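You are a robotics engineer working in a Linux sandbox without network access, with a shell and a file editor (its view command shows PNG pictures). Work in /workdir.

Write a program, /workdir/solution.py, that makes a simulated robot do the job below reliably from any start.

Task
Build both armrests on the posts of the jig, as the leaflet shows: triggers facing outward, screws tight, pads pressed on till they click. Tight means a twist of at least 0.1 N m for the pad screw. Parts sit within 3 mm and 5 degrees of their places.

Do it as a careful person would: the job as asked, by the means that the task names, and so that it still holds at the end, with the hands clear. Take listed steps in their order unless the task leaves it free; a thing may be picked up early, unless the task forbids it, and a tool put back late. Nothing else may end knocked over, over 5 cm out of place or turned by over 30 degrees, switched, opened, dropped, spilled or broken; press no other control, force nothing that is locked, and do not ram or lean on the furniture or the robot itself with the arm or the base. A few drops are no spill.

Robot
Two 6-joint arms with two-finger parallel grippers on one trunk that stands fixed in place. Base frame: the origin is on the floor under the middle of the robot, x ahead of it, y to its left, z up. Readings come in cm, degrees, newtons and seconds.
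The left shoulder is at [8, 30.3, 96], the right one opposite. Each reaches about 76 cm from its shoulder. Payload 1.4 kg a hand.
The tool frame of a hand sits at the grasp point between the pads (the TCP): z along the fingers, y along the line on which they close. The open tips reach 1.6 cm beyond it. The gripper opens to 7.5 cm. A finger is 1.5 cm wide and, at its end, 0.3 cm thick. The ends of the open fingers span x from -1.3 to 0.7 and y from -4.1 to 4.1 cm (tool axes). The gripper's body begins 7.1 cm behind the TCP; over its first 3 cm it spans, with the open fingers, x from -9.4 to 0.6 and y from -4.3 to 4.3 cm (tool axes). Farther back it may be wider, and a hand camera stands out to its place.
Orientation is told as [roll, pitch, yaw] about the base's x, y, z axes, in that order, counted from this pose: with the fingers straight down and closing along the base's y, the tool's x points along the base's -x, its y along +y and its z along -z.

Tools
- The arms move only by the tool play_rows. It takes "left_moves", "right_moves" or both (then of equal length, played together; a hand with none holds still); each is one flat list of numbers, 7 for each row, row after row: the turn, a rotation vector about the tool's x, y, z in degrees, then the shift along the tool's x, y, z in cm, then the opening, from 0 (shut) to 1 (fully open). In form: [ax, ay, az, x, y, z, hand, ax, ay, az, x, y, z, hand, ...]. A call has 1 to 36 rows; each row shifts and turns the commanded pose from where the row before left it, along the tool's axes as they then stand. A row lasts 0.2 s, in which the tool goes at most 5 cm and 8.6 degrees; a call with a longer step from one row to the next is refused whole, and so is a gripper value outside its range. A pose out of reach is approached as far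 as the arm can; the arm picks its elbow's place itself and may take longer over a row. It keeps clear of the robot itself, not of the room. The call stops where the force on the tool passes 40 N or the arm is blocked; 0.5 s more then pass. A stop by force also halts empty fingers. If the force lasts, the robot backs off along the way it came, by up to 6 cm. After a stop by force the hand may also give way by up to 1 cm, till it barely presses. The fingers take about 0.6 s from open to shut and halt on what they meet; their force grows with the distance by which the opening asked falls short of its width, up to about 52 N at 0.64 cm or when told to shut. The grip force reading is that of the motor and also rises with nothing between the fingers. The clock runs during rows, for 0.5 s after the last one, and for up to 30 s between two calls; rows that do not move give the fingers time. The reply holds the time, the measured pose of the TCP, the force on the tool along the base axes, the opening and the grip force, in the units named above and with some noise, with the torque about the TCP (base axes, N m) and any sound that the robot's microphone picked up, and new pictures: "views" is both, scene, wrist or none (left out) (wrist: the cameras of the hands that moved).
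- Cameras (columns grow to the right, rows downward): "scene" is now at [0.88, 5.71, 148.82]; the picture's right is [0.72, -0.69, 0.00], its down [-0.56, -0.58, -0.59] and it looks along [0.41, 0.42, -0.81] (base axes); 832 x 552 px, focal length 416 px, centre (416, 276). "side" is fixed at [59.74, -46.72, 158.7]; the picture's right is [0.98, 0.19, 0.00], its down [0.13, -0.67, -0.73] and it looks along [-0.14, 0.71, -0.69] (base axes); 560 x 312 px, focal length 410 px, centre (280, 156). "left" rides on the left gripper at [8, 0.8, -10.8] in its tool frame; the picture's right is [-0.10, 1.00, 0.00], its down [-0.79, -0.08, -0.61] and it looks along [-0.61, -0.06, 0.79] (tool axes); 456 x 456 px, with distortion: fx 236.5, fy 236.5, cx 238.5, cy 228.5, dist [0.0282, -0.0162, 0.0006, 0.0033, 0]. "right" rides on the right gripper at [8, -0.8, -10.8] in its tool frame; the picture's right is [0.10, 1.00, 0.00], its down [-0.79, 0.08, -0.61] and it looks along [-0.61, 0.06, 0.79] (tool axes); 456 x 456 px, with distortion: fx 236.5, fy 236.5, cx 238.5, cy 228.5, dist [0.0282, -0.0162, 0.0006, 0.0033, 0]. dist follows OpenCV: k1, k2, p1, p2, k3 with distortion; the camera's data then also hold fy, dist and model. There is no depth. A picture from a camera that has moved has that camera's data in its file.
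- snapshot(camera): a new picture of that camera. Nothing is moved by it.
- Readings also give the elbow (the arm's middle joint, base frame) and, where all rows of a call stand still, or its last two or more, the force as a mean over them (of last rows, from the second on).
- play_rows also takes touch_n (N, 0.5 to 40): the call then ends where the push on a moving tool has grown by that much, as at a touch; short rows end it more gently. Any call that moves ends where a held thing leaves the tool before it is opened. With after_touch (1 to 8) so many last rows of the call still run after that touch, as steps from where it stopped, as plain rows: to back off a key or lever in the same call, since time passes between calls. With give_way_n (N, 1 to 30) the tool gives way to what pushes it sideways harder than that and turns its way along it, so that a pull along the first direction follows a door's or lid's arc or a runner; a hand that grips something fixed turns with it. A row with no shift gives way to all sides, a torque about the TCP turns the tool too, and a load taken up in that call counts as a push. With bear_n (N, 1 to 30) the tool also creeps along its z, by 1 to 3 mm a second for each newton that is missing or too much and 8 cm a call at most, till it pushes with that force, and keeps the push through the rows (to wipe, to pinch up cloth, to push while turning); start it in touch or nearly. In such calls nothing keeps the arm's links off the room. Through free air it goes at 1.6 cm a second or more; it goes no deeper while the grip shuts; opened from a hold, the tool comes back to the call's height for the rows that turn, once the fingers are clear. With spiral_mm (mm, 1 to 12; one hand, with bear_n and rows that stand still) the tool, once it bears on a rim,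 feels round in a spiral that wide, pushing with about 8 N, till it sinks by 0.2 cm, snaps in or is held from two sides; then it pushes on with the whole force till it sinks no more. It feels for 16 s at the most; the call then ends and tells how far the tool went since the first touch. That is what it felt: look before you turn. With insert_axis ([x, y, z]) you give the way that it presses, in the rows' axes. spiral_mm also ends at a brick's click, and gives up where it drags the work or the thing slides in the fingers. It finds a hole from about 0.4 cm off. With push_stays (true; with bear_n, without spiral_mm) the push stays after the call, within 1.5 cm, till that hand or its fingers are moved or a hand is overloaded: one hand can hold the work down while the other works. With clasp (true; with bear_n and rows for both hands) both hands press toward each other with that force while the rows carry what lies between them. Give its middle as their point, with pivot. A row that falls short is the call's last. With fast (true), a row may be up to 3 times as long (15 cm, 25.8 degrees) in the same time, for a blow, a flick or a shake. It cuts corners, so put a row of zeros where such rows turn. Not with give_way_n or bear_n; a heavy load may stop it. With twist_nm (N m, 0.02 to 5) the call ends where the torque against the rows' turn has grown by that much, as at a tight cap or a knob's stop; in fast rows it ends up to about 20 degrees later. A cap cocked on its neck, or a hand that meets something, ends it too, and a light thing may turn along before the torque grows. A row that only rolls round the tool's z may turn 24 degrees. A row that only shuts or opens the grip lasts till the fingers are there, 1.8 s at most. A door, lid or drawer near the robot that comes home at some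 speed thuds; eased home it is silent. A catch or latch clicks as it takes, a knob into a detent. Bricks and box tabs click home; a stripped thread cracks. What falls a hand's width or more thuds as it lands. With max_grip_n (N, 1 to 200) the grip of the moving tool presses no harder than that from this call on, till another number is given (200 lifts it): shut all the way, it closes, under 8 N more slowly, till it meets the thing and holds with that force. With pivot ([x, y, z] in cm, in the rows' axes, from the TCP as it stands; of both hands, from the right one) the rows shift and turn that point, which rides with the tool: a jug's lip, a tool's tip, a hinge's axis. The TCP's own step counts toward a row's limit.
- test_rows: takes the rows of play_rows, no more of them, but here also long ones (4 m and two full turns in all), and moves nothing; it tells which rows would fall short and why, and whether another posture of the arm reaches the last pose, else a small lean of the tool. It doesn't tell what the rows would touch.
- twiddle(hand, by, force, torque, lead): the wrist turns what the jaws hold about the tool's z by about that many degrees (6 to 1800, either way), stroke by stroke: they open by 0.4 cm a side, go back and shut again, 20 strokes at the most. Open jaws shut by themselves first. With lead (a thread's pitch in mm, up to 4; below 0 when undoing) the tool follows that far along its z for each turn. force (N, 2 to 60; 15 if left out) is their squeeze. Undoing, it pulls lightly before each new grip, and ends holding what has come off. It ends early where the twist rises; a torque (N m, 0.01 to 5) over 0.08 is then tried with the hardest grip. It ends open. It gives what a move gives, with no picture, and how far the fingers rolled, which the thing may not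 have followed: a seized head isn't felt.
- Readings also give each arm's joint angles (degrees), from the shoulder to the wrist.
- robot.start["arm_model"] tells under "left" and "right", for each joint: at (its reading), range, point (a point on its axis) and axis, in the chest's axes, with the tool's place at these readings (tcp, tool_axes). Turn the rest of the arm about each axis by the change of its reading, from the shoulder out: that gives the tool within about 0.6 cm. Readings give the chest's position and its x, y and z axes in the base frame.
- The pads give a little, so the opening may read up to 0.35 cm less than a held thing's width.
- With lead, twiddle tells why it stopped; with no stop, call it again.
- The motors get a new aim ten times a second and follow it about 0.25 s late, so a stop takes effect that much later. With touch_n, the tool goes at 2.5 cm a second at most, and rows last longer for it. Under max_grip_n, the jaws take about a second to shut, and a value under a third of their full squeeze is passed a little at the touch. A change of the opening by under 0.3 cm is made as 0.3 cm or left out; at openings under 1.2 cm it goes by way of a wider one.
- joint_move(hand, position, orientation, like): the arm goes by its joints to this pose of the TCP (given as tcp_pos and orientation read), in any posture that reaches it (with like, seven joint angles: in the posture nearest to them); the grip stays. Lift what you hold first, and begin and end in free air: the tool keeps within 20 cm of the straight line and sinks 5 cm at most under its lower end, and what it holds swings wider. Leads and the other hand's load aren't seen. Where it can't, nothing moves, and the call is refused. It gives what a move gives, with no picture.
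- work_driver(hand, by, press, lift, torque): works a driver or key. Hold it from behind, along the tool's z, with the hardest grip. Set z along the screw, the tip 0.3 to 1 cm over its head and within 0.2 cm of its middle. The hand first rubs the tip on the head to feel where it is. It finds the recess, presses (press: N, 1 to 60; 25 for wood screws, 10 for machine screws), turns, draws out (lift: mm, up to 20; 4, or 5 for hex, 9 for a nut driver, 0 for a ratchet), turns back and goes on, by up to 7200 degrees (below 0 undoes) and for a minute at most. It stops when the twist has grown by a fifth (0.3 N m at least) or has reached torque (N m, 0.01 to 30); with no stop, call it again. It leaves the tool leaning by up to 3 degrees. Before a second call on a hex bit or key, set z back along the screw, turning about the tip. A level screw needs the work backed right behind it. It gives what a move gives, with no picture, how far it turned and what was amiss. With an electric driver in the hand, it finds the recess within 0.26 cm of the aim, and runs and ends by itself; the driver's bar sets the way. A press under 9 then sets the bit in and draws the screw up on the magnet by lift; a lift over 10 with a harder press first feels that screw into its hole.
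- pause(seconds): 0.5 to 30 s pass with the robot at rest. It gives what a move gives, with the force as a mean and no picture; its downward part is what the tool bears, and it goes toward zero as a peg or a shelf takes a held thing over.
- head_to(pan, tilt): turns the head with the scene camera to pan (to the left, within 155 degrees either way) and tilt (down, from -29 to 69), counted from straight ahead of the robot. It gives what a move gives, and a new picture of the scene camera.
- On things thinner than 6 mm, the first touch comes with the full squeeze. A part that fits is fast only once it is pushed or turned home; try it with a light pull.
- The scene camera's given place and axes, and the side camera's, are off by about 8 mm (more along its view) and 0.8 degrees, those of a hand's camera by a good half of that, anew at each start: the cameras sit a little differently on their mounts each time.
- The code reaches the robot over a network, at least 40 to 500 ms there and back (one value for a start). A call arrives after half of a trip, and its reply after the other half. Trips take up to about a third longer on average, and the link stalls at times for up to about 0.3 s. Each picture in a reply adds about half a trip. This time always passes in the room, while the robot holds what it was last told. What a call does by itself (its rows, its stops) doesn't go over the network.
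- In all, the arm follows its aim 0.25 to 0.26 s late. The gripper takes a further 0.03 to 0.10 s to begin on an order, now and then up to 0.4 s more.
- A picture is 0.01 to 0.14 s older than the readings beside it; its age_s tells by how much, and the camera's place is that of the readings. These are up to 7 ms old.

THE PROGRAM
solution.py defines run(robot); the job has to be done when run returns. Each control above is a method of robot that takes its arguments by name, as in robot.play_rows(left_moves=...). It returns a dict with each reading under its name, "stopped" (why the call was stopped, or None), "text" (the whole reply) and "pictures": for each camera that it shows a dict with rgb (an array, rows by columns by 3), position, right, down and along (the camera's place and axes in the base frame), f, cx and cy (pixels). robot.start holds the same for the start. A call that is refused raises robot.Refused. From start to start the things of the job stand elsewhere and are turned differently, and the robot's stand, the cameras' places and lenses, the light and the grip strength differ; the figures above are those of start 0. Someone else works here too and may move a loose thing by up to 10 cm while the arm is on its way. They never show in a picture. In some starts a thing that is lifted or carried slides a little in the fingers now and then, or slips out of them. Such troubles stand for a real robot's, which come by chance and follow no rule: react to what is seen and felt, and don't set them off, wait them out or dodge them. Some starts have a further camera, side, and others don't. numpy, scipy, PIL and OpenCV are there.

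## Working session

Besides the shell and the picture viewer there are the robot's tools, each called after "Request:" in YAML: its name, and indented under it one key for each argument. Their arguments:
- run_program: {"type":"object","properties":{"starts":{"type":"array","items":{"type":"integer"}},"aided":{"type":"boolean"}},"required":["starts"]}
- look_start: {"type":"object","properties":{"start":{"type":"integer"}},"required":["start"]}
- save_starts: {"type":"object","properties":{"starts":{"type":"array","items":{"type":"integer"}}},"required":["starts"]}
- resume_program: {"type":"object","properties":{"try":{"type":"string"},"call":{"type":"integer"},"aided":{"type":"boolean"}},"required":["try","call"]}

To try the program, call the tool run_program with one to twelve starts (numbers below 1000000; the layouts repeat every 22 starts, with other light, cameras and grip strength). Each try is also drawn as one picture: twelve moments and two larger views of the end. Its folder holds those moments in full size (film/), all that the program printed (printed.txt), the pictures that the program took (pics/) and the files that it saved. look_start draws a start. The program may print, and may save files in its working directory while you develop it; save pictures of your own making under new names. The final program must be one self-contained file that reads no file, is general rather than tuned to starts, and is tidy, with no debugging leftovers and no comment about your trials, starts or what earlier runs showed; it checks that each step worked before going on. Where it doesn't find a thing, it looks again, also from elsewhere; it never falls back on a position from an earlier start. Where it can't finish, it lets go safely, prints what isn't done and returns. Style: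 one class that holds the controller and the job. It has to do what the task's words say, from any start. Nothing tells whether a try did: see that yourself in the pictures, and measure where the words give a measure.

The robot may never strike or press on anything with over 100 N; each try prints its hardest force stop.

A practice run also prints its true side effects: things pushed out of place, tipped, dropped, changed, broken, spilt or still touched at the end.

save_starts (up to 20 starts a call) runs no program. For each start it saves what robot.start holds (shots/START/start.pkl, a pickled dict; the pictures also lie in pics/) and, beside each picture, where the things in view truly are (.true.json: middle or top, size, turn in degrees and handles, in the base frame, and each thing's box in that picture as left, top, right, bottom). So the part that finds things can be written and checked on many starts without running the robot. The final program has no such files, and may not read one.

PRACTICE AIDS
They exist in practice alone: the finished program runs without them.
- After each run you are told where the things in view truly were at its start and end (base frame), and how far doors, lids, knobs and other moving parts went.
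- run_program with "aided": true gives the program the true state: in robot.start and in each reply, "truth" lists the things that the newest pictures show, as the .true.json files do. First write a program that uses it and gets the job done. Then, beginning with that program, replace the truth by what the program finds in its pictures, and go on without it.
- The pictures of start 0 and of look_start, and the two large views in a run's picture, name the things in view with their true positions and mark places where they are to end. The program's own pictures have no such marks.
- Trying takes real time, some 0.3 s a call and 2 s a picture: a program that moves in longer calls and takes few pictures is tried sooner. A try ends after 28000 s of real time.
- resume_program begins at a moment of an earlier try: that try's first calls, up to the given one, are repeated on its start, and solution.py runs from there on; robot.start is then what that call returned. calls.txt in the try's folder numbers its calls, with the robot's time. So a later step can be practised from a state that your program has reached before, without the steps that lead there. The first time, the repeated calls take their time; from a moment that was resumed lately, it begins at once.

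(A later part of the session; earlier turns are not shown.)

```bash
cd /workdir; awk '($1>=472 && $1<=512)' runs/054_start11/notes.txt | grep -E "measured" | cut -c1-200; python3 mo.py 4 380 054_11:476 054_11:481 054_11:491 054_11:510; grep truth runs/054_start11/notes.txt | tail -4 | cut -c1-500
```

```text
476 measured [20 0.85 5.00 1.00 13 0.54 23 0.74] [-0.09 -0.01 0.15 -0.04 -1.06 0.11] [0.03 -0.13 0.02 0.21 0.03 0.27] [-0.01 0.02 0.02 -0.24 -0.25 -0.09] [0.04 -0.05 -0.04 0.12 -0.02 -0.42]
481 measured [19 0.84 5.00 0.40 13 0.46 23 0.78] [-0.03 -0.01 0.06 0.97 -0.43 -0.61] [-0.01 0.06 -0.00 -0.01 0.00 -0.14] [0.02 -0.02 -0.02 0.06 0.03 0.00] [0.03 -0.04 -0.04 0.09 -0.07 -0.41]
485 measured [19 0.84 5.00 0.80 13 0.31 23 0.87] [-0.02 0.00 0.05 -0.46 -0.27 0.31] [-0.01 0.03 0.02 0.02 -0.03 -0.01] [-0.01 0.02 -0.04 0.04 -0.01 -0.01] [0.03 -0.04 -0.04 0.02 -0.14 -0.41]
488 measured [19 0.79 5.00 0.60 13 0.31 23 0.87] [-0.04 -0.01 0.07 -0.02 -0.57 0.09] [0.01 -0.00 -0.02 -0.04 0.07 -0.07] [0.00 0.01 0.01 0.02 -0.03 0.01] [0.03 -0.04 -0.04 0.04 -0.12 -0.54]
491 measured [20 0.75 5.00 0.60 13 0.46 23 0.78] [0.11 0.01 -0.05 -0.66 0.52 0.51] [0.01 -0.04 -0.01 0.04 -0.01 0.11] [0.01 -0.02 0.01 -0.02 -0.01 0.04] [0.03 -0.04 -0.04 0.02 -0.14 -0.51]
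498 measured [19 0.68 5.00 0.60 13 0.38 23 0.78] [-0.09 -0.02 -0.01 0.22 -0.63 0.14] [-0.05 0.03 -0.02 -0.07 -0.08 -0.12] [0.01 -0.00 -0.00 -0.02 -0.00 0.01] [0.03 -0.04 -0.04 0.04 -0.17 -0.39]
502 measured [19 0.68 4.00 0.75 13 0.38 23 0.78] [0.07 0.01 -0.09 0.90 0.79 -0.93] [0.03 0.01 0.01 0.02 0.04 0.02] [-0.00 0.00 0.00 0.01 0.00 -0.00] [0.03 -0.05 -0.05 0.07 -0.05 -0.47]
505 measured [19 0.68 5.00 1.00 13 0.38 23 0.78] [-0.06 -0.00 0.09 -0.04 0.96 0.03] [-0.02 0.03 0.02 0.03 -0.02 0.11] [-0.01 0.01 -0.01 -0.02 -0.00 -0.01] [0.04 -0.04 -0.04 0.02 -0.14 -0.36]
510 measured [19 0.63 6.00 0.83 13 0.38 23 0.74] [-0.04 -0.00 0.05 -0.31 -1.32 0.23] [-0.01 -0.00 -0.01 -0.03 0.03 0.00] [0.01 0.01 0.01 0.03 -0.02 0.03] [0.03 -0.04 -0.04 0.09 -0.07 -0.48]
463   truth col(55.6 -10.1 81.7 y-90 t0) tri(55.6 -11.4 85.1 y-90 t0) spr(55.5 4.0 85.8 y-115 t0) pla(55.4 4.0 86.4 y-89 t0) col(55.6 4.0 81.7 y90 t0) tri(55.6 5.3 85.1 y89 t0) spr(55.5 -10.0 85.8 y90 t0) pla(55.4 -10.0 86.4 y-89 t0) scr(59.2 -10.0 86.3 y162 t0) scr(59.2 4.0 86.3 y153 t0)
656   truth col(55.6 -10.1 81.7 y-90 t0) tri(55.6 -11.4 85.1 y-90 t0) spr(55.7 4.1 85.9 y-141 t2) pla(55.7 4.2 86.4 y-97 t0) col(55.6 4.0 81.7 y90 t0) tri(55.7 5.4 85.1 y90 t0) spr(55.5 -10.0 85.8 y90 t0) pla(55.4 -10.0 86.4 y-89 t0) scr(59.2 -10.0 86.3 y162 t0) scr(59.2 4.0 86.3 y153 t0)
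700   truth col(55.6 -10.0 81.7 y-90 t0) tri(55.6 -11.4 85.1 y-91 t0) spr(55.7 4.1 85.9 y-141 t2) pla(55.7 4.2 86.4 y-97 t0) col(55.6 4.0 81.7 y90 t0) tri(55.7 5.4 85.1 y90 t0) spr(55.5 -10.0 85.8 y90 t0) pla(55.5 -10.0 86.4 y-89 t0) scr(59.2 -10.0 86.3 y161 t0) scr(59.2 4.0 86.3 y153 t0) scr(52.0 -10.0 86.3 y-178 t0)
704   truth col(55.6 -10.0 81.7 y-90 t0) tri(55.6 -11.4 85.1 y-91 t0) spr(55.7 4.1 85.9 y-141 t2) pla(55.7 4.2 86.4 y-97 t0) col(55.6 4.0 81.7 y90 t0) tri(55.7 5.4 85.1 y90 t0) spr(55.5 -10.0 85.8 y90 t0) pla(55.5 -10.0 86.4 y-89 t0) scr(59.2 -10.0 86.3 y161 t0) scr(59.2 4.0 86.3 y153 t0) scr(52.0 -10.0 86.3 y-178 t0)
```

View /workdir/v/b.png

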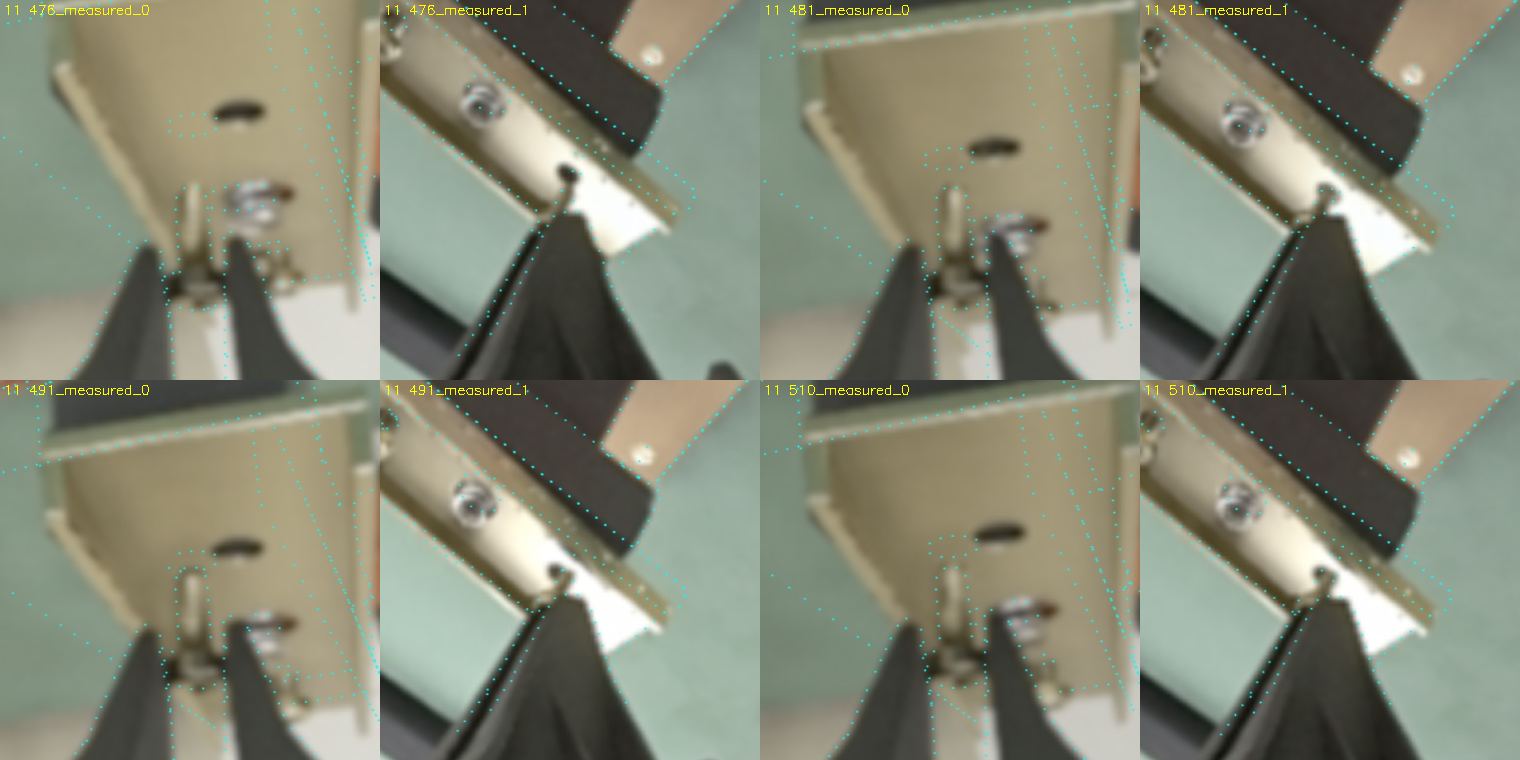

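```bash
cd /workdir; cat > scan.py <<'E'
from off2 import *
# scan a run for near contacts of the arms' bodies with fixed things during long moves
def scan(d,lim,lo=40,hi=9999):
    L=pickle.load(open(d+'/log.pkl','rb'));S=sorted(glob.glob(d+'/state_0*.pkl'));marks=[int(f[-8:-4]) for f in S]
    D=load(d+'/state_inventory.pkl');cur=None;out=[];T=None
    for i in range(lo,min(hi,len(L))):
        if L[i][0]!='play_rows' : continue
        k=max([j for j,m in enumerate(marks) if m<i],default=None)
        if k!=cur: D=load(S[k]);cur=k
        for h,a in D.arms.items():
            if h+'_moves' not in L[i][1]: continue
            restore(D,L,i,[]);q1=D.joints(a);q0=L[i-1][3][h]['q']
            if not (len(L[i-1][1].get(h+'_moves',[]))==252 and T is not None and norm(T[:3,3]-forward(a.nominal,L[i-1][3][h]['aim'])[:3,3])>.1): T=forward(a.nominal,L[i-1][3][h]['aim'])
            Q=[q0];rows=np.reshape(L[i][1][h+'_moves'],(-1,7));far=norm(q1-q0)>8
            for r in rows:
                T=T@from_step(np.r_[r[3:6],r[:3]])
                if far: Q.append(inverse(a.nominal,T)+a.offset)
            Q=np.array(Q+[q1]);Q=Q[np.isfinite(Q).all(1)];Q=np.vstack([np.linspace(x,y,4) for x,y in zip(Q,Q[1:])])
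            P=link_poses(a,Q)
            for nm,p,sp in (('fore',P[1],ARM[1]),('wrist',P[2],ARM[2]),('palm',P[3],PALM))+(('finger',P[3],hand_beads(a.width)[:2*len(FINGER)]),)*int(far):
                B=place_beads(p,sp)
                for t in D.things:
                    if t.loose or t.kind=='block' or (t.kind=='driver' and L[i][3][h]['held']=='driver'): continue
                    box=np.reshape(BOXES[t.kind],(-1,3,2))
                    g=box_gap(B,[inv(t.pose@shift(*b.mean(1))) for b in box],[(b[:,1]-b[:,0])/2 for b in box]).min()
                    if g<lim: out.append((i,h[0]+'*'*int(far),nm,t.kind,round(g,1)))
    res=[];last={}
    for o in out:
        key=o[1:4]
        if key in last and o[0]-last[key][1]<8: last[key][1]=o[0];last[key][2]=min(last[key][2],o[4])
        else: last[key]=[o[0],o[0],o[4]];res.append((key,last[key]))
    print(d[5:],'; '.join('%s %d-%d %.1f'%(' '.join(k),*v) for k,v in res))
for d in sorted(glob.glob('runs/%s'%sys.argv[1])):
    if os.path.exists(d+'/state_inventory.pkl'): scan(d,float(sys.argv[2]),*map(int,sys.argv[3:]))
E
python3 scan.py 054_start11 1.5 430 477; python3 - <<'E'
import pickle
L=pickle.load(open('runs/054_start11/log.pkl','rb'))
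for i in range(430,478):
    r=L[i][2]
    T=[(t['centre'],t['yaw']) for t in r.get('truth',[]) if t['name']=='pad plate' and t['centre'][1]>0]
    if r.get('pictures'): print(i,list(r['pictures']),T)
E
```

```text
054_start11 l* finger column 434-434 0.2; l* finger plate 434-434 0.0; l* finger spring 434-434 1.4; r* palm plate 442-442 0.2; r* finger plate 442-442 0.6; r palm plate 443-452 0.1; r palm column 448-452 1.4; r* palm plate 453-453 0.6; r* finger plate 453-453 0.3; l* finger plate 473-473 1.3
430 ['left'] [([55.6, 4.0, 86.4], -90.0)]
431 ['right'] [([55.6, 4.0, 86.4], -90.0)]
435 ['left'] [([55.6, 4.0, 86.4], -90.0)]
436 ['right'] [([55.6, 4.0, 86.4], -90.0)]
438 ['left'] [([55.6, 4.0, 86.4], -90.0)]
443 ['right'] [([55.4, 4.0, 86.4], -89.0)]
466 ['left'] [([55.7, 4.2, 86.4], -98.0)]
467 ['left'] [([55.7, 4.2, 86.4], -98.0)]
475 ['left'] [([55.7, 4.2, 86.4], -98.0)]
476 ['right'] [([55.7, 4.2, 86.4], -98.0)]
```

```bash
cd /workdir; python3 - <<'E'
from ed import *
between('a_geo.py',"    return np.vstack([beads([0.65, y, z]","def hand_beads",'''    return np.vstack([beads([0.65, y, z], [back, y, z], int(2 + (0.65 - back) / 2.2), np.clip(-0.15 * (z + 1.5), 0, 0.7))
                      for z, back, t in zip(levels, backs, thick) for y in (0, t)])


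FINGER = finger_beads()
GRIPPER = np.vstack([beads([x, -3.4, -7.9], [x, 3.4, -7.9], 4, 1.1) for x in (-0.3, -3, -5.8, -8.6)] + [
    beads([-4.4, 0, -11], [-4.4, 0, -17.5], 3, 3.4), beads([-8.4, -1, -10], [-8.4, 1, -10], 2, 1.5),
    beads([0, 0, -12.1], [6, 0, -12.1], 4, 1.0), beads([8.7, -0.6, -12], [8.7, 0.6, -12], 2, 1.9)])
PALM = GRIPPER + [0, 0, 0, 0.8]
BULK = np.vstack([GRIPPER] + [beads([x, -y, z], [x, y, z], 2, 0) for x, y, z in ((0.7, 4.1, 1.6), (0.7, 6, -5.1), (-9.4, 6, -5.1))])
ARM = [beads([0, 0, 8], [0, 0, 26.4], 4, 4.8), beads([-5, 0, 4], [-6, 0, 24.5], 5, 4.6),
       np.vstack([beads([0, 0, 4], [0, 0, 7.4], 2, 4.5), beads([-4.5, 0, 7.4], [-7.4, 0, 7.4], 2, 4.2), [-3, 0, 3, 4]])]


''')
between('d_look.py',"                sure = bool(kind not in SHINY","                if good:","""                if not (WORKING_AREA[0] < place[:2]).all() or not (place[:2] < WORKING_AREA[1]).all():
                    continue
                plain = bool(kind not in SHINY or distance < 32)
                sure, good = plain and score > (0.5 if kind in ('plate', 'pad', 'trigger') else 0), score > (0.25 if plain or kind == 'spring' else 0.15)
                if good and plain:
                    pose, share = recognise(view, kind, pose, known)
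                    good = share > 0.55 and score + share > 1.12
""")
between('g_main.py',"    def free_hands(","    def mount(",'''    def free_hands(self):
        """Draw the hands back from whatever they are near, and put away what they hold."""
        for arm in self.arms.values():
            for _ in range(5):
                higher = shift(z=2) @ self.tool(arm)
                if self.clearance(arm, self.joints(arm), partner=False) < 1 and joint_room(inverse(arm, higher)) > 0:
                    self.line(arm, higher, learn=0)
        for arm in self.arms.values():
            if arm.held and arm.width < 0.25:
                self.lose(arm)
            elif arm.held is self.driver is not None:
                self.stow_driver(arm)
            elif arm.held:
                self.park(self.other(arm))
                self.set_aside(arm)

''')
between('g_main.py',"    def to_do(","    def progress(",'''    def to_do(self):
        """What is left of the job, in the leaflet's order: for each step its name and the action that takes it further."""
        if not self.posts:
            return [('find the jig and build the armrests', self.set_up)]
        steps = [('find the parts', self.take_inventory)] * ('inventory' not in self.begun)
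        for kind in STEPS:
            if kind == 'pad':
                steps += [('tighten the screws', self.tighten)] * any(set(holes(post)) - post.tight for post in self.posts)
                steps += [('press a pad home', partial(self.press_pad, post)) for post in self.posts if 'pad' in set(post.parts) - post.tight]
            if self.open_seats(kind):
                steps.append(('mount a %s' % kind, partial(self.mount, kind)))
        return steps + [('take the hands clear', partial(self.park, *self.arms.values()))] * any(map(self.astir, self.arms.values()))

''')
between('g_main.py',"    def build(",None,'''    def build(self):
        """Work through the steps; after a setback, tidy up, look at the bench anew and go on."""
        best, idle, upset = 0, 0, False
        while self.to_do() and idle < 14 and self.setbacks < 9:
            name, action = self.to_do()[0]
            try:
                if upset and self.posts:
                    self.free_hands()
                    self.survey()
                upset = False
                action()
            except (Trouble, self.robot.Refused) as trouble:
                print('Setback while trying to %s: %s' % (name, trouble))
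                self.note('TROUBLE', trouble)
                self.setbacks, upset = self.setbacks + 1, True
            self.checkpoint('%04d' % self.n)
            idle += 1
            if self.progress() > best:
                best, idle, self.setbacks = self.progress(), 0, 0

    def run(self):
        try:
            self.build()
        finally:
            left = [name for name, _ in self.to_do()]
            if left:
                self.let_go()
            print('Not done: %s.' % '; '.join(left) if left else 'Both armrests are built.')

    def let_go(self):
        """Put away what the hands hold and take them clear; failing that, open them where they are."""
        for _ in range(2):
            try:
                self.free_hands()
                self.park(*self.arms.values())
                return
            except (Trouble, self.robot.Refused) as trouble:
                print('Setback while letting go: %s' % trouble)
''')
sub('g_main.py',"""        self.things = [thing for thing in self.things if thing.sure or not thing.loose]
""","""        self.things = [thing for thing in self.things if thing.sure or not thing.loose]
        self.begun.add('inventory')
""")
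sub('d_look.py',"""    def park(self, *arms):
""","""    def astir(self, arm):
        return abs(self.joints(arm) - PARKED).max() > 8

    def park(self, *arms):
""")
sub('d_look.py',"arms = [arm for arm in arms if abs(self.joints(arm) - PARKED).max() > 8]","arms = list(filter(self.astir, arms))")
E
(python3 sim.py 0 1 2 3 4 5 6 7 8 9 10 > /tmp/s1.txt 2>&1 &  python3 sim.py 11 12 13 14 15 16 17 18 19 20 21 > /tmp/s2.txt 2>&1; wait); cat /tmp/s1.txt /tmp/s2.txt | sed -E 's/ [a-z]{2}[LR]=[0-3]\.[0-9]//g'
```

```text
0 G scL~6.0 coL~5.7 plL~6.3 scL>6.2 scL>6.5 !!no grasp brings the pad to its place [79 15] !!no grasp brings the pad to its place [79 15] !!no grasp brings the pad to its place [79 15] (pa) [39s]
1 coL>5.3 trL>6.1 scR~7.6 scL=4.7 [27s]
2 G scR>4.4 trR>6.2 scL>6.2 scR=4.0 scR>6.2 [37s]
3 G trL~5.6 scL>6.1 scL>7.0 scL~7.9 [32s]
4 coR~6.8 trL>6.8 scL>6.2 scR=4.6 scR=6.2 (sc) [24s]
5 G scR~5.8 coL>4.3 scL>6.2 scR>6.3 scR>6.8 scL=4.6 [43s]
6 G scL~7.0 coR>4.6 trL=6.2 scL=5.4 scL>6.2 [38s]
7 coR>4.5 trR>6.6 scL>6.2 scL>6.2 (sc) (sc) paL>4.0 [33s]
8 coL>4.1 coR>4.1 trR>6.2 scL>6.1 scL>6.2 scL=4.8 [35s]
9 coR~7.8 trL=4.5 (sp) scL>6.4 scL>6.3 (sc) (sc) [21s]
10 G scR>5.6 coR~7.6 trR>6.2 !!no grasp brings the screw to its place [69 8.86] !!no grasp brings the screw to its place [69 8.86] scL=4.6 !!no grasp brings the screw to its place [69 8.86] (sc) [49s]
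11 G spR>4.0 G scL>4.9 coL>3.7 trR>6.2 scL=4.0 scL=4.4 (sc) [27s]
12 G spR>4.8 coL>3.8 coL>4.6 trR>6.9 (sp) scL>6.2 scL=5.3 (sc) (sc) paL>4.2 [32s]
13 G scL>4.3 coR>4.6 (sc) (sc) [17s]
14 G scL~6.0 trL=4.1 scL=4.8 (sc) [19s]
15 G scL~5.9 coL>3.9 scR~7.3 scR>6.3 scL=4.5 (sc) [33s]
16 !!no grasp brings the column to its place [66 -0.70] !!no grasp brings the column to its place [66 -0.70] !!no grasp brings the column to its place [66 -0.70] (co) trR>5.6 scR~7.7 scL>6.4 [35s]
17 coR~6.0 trR>6.2 (sp) scL=4.3 scL>6.4 (sc) [20s]
18 coL~5.6 trL>6.0 plL~7.3 scL~7.1 scL>6.5 (sc) (sc) paR>4.8 [25s]
19 coL>3.9 coL~6.3 coR>4.1 scR~7.0 scR>6.2 scL>6.2 paL~10.3 [52s]
20 trL>5.8 scR>6.4 scR>6.4 scR=4.3 scR>6.5 [41s]
21 G scL~6.0 G scL~7.1 coR>4.5 trR>5.5 scR=4.6 paR>4.2 [30s]
```

```bash
cd /workdir; cat > t90.py <<'E'
from off2 import *
D,L=loadrun('054_start4','setup')
restore(D,L,47,[]);a=D.arms['left'];print(fmt(D.joints(a)),fmt(D.joints(D.arms['right'])),fmt(D.tool(a)[:3,3]),a.width,a.opening)
print(D.clearance(a,D.joints(a)),D.clearance(a,PARKED))
for t in D.things: print(t.kind,D.clearance(a,D.joints(a),ignore=[x for x in D.things if x is not t]))
t0=time.time();print(D.route(a,PARKED),time.time()-t0)
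E
python3 t90.py; grep stock runs/054_start4/notes.txt | cut -c1-420
```

```text
[-29 54 75 75 100 -17] [-115 12 73 62 90 0.13] [34 50 81] 7.5 6
0.7720256020637022 11.52316287657934
jig 5.022618934321329
block 0.7720256020637022
driver 5.022618934321329
holder 5.022618934321329
None 0.503474235534668
29 stock [57 2.23] [('pad', 44, 46, 0.77), ('pad', 49, -36, 0.71), ('col', 64, -35, 0.66), ('col', 59, 28, 0.65), ('pla', 37, 20, 0.77), ('pla', 59, -25, 0.66), ('tri', 38, 6, 0.76), ('tri', 48, 15, 0.71), ('scr', 49, -20, 0.43), ('scr', 48, -10, 0.35), ('scr', 45, 20, 0.28), ('scr', 51, 28, 0.18), ('spr', 39, -11, 0.62), ('spr', 75, -1, 0.36), ('spr', 72, 40, 0.36), ('spr', 49, -49, 0.31), ('spr', 74, -49, 0.3)]
30 stock [39 -11] [('scr', 48, -10, 0.45), ('spr', 38, -11, 0.59)]
31 stock [75 -0.97] []
35 stock [72 40] []
37 stock [49 -49] []
38 stock [74 -49] []
40 stock [70 -32] [('col', 64, -35, 0.49)]
41 stock [64 26] [('col', 59, 28, 0.6)]
42 stock [48 12] [('tri', 38, 6, 0.76), ('tri', 48, 15, 0.75), ('scr', 45, 20, 0.49)]
43 stock [60 -36] [('pad', 49, -36, 0.39), ('col', 64, -35, 0.49), ('pla', 59, -25, 0.37)]
44 stock [56 -22] [('pla', 59, -25, 0.7)]
46 stock [52 46] []
47 stock [30 48] []
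```

```bash
cd /workdir; python3 - <<'E'
from ed import *
between('c_motion.py',"        def raised(q):","        for attempt in range(attempts):",'''        def ladder(q):
            ways = [[q]]
            for shoulder, elbow in ((q[1] - 6, q[2] - 2), (q[1] - 12, q[2] + 2), (q[1] - 22, q[2] + 10), PARKED[1:3]):
                rung = np.clip([q[0], shoulder, elbow, q[1:4].sum() - shoulder - elbow - 3, *q[4:]], *LIMITS.T)
                if free(ways[-1][-1], rung):
                    ways.append(ways[-1] + [rung])
            return ways

        def shortened(way):
            k = 0
            while k < len(way) - 2:
                if free(way[k], way[k + 2]):
                    del way[k + 1]
                else:
                    k += 1
            return way[1:]

        if free(start, goal):
            return [goal]
        trees = [ladder(start), ladder(goal)]
        for k in range(max(map(len, trees))):
            near, far = (tree[min(k, len(tree) - 1)] for tree in trees)
            if k and free(near[-1], far[-1]):
                return shortened(near + far[::-1])
''')
between('c_motion.py',"                    way = (near[-1] + facing[::-1])","        return None\n\n    def travel",'''                    return shortened((near[-1] + facing[::-1])[::-1 if attempt % 2 else 1])
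''')
sub('c_motion.py',"table=True, load=True, partner=True):\n        \"\"\"Gap between the arm at joint angles q (..., 6) and everything else.\"\"\"","table=True, load=True, partner=True, spare=0):\n        \"\"\"Gap between the arm at joint angles q (..., 6) and everything else; spare is given up of the allowance round its bulky parts.\"\"\"")
sub('c_motion.py',"""        spheres = np.concatenate([hand, links], -2)
""","""        spheres = np.concatenate([hand, links], -2)
        spheres[..., 3] = np.maximum(spheres[..., 3] - spare, 0)
""")
sub('e_plan.py',"""                gap = self.clearance(arm, low[at], opening, [thing], table=False, load=False, partner=False)
""","""                gap = self.clearance(arm, low[at], opening, [thing], table=False, load=False, partner=False)
                bare, tight = gap.copy(), abs(gap + 0.18) <= 0.3
                if tight.any():
                    bare[tight] = self.clearance(arm, low[at][tight], opening, [thing], table=False, load=False, partner=False, spare=0.6)
""")
sub('e_plan.py',"+ 1.5 * np.maximum(0.9 - gap, 0)\n","+ 1.5 * np.maximum(0.9 - gap, 0) + 8 * np.maximum(0.12 - gap, 0)\n")
sub('e_plan.py',"np.where((gap > 0.12)","np.where((bare > 0.12)")
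E
python3 t90.py | tail -1
(python3 sim.py 0 1 2 3 4 5 6 7 8 9 10 > /tmp/s1.txt 2>&1 &  python3 sim.py 11 12 13 14 15 16 17 18 19 20 21 > /tmp/s2.txt 2>&1; wait); cat /tmp/s1.txt /tmp/s2.txt | sed -E 's/ [a-z]{2}[LR]=[0-3]\.[0-9]//g' | grep -E '^(10|16) |!!'
```

```text
None 0.5152056217193604
0 G scL>5.8 coL~5.4 plL~6.3 scL>6.2 scL>6.5 scR>6.4 !!no grasp brings the pad to its place [79 15] !!no grasp brings the pad to its place [79 15] !!no grasp brings the pad to its place [79 15] (pa) [45s]
10 G scR>5.6 coR~7.6 trR>6.2 scL~14.6 [34s]
16 coL~11.8 trR>5.6 scR~7.7 scL>6.4 [34s]
```

```bash
cd /workdir; python3 - <<'E'
from ed import *
sub('c_motion.py',"or self.route(arm, goal, 300, 0.8)","or self.route(arm, goal, 300, 0.6)")
sub('g_main.py',"""            now = self.pick_costs(thing, grasps).min()
""","")
sub('g_main.py',"""            if later > max(now + 0.3, 1.3):
                self.note('GATHER', thing.kind, thing.pose[:2, 3], now, later)
""","""            if later > 1.3 and later > self.pick_costs(thing, grasps).min() + 0.3:
                self.note('GATHER', thing.kind, thing.pose[:2, 3], later)
""")
sub('g_main.py',"""        if kind not in self.begun:
            self.gather(kind)
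            self.begun.add(kind)
        self.carry""","""        self.gather(kind)
        self.carry""")
sub('g_main.py',"('inventory' not in self.begun)","(not self.counted)")
sub('g_main.py',"self.begun.add('inventory')","self.counted = True")
sub('c_motion.py',"self.things, self.sounds, self.posts, self.doubtful, self.begun = [], [], [], [], set()\n        self.driver, self.setbacks = None, 0","self.things, self.sounds, self.posts, self.doubtful = [], [], [], []\n        self.driver, self.counted, self.setbacks = None, False, 0")
E
cat >> t90.py <<'E'
for m in (1.5,0.6): print(D.route(a,PARKED,150,m))
E
python3 t90.py | tail -3;  python3 sim.py 10 16 3; cat > full.py <<'E'
from devb import *
import json
def run(robot):
    state=None
    if robot.start['time_s']>1:
        state=json.load(open('/workdir/resume.json'))
        if isinstance(state,list): state=min(state,key=lambda f:abs(pickle.load(open(f,'rb')).get('when',0)-robot.start['time_s']))
    D=Dev(robot,state)
    try: D.build();D.note('DONE' if not D.to_do() else 'GAVEUP')
    except Halt: D.note('HALTED')
    except Exception: D.note('FAILED',traceback.format_exc()[-700:])
    finally: D.save()
E
sed -i "s/in('HALTED','DONE')/in('HALTED','DONE','GAVEUP')/" sm.py; sed -i "s/def checkpoint(s,tag):/def checkpoint(s,tag):\n        if s.counted and not os.path.exists('state_inventory.pkl') and tag!='inventory': s.checkpoint('inventory')\n        if not os.path.exists('state_setup.pkl') and tag!='setup': s.checkpoint('setup')/" devb.py; sed -n '/def checkpoint/,/def note/p' devb.py | cut -c1-150
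```

```text
None 0.6335456371307373
[array([-29.25,  32.45,  84.55,  83.89,  99.95, -16.66]), array([-29.25,  12.  ,  72.  ,  85.  ,  99.95, -16.66]), array([-115.,   12.,   72.,   62.,   90.,    0.])]
[array([-29.25,  12.  ,  72.  ,  85.  ,  99.95, -16.66]), array([-115.,   12.,   72.,   62.,   90.,    0.])]
10 G scR>5.6 coR=1.9 coR~7.6 coL=1.0 trR=3.5 trR>6.2 trL=3.0 spR=1.8 spR=2.8 plL=2.3 plR=2.0 scL~14.6 scL=3.5 scL=3.5 scR=3.1 scL=3.5 paL=1.5 paR=0.9 [42s]
16 coL=1.4 coL~11.8 coL=0.6 trR=3.5 trR>5.6 trL=2.4 spL=1.8 spR=2.3 plL=1.7 plR=2.6 scR=3.5 scR~7.7 scR=3.4 scL>6.4 scL=3.1 scL=3.2 paL=0.6 paR=1.6 [42s]
3 G trL~5.6 coL=0.4 coL=1.4 trL=2.3 trL=2.1 spL=1.4 spL=1.5 plL=1.8 plL=1.7 scL>6.1 scL>7.0 scL=3.4 scL~7.9 scL=3.0 scL=3.1 scL=3.0 paL=2.0 paL=0.7 [41s]
    def checkpoint(s,tag):
        if s.counted and not os.path.exists('state_inventory.pkl') and tag!='inventory': s.checkpoint('inventory')
        if not os.path.exists('state_setup.pkl') and tag!='setup': s.checkpoint('setup')
        s.when=s.reply['time_s'];s.truths(tag)
        pickle.dump({k:v for k,v in vars(s).items() if k not in('robot','log','marks','out','t0','reply','troubles')},open('state_%s.pkl'%tag,'wb'));s
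    def note(s,*a,pictures=()):
```

```bash
cd /workdir; echo '{"real":2700,"troubles":3}' > dev.json; cp -r src src_v3
```

```text
(no output)
```

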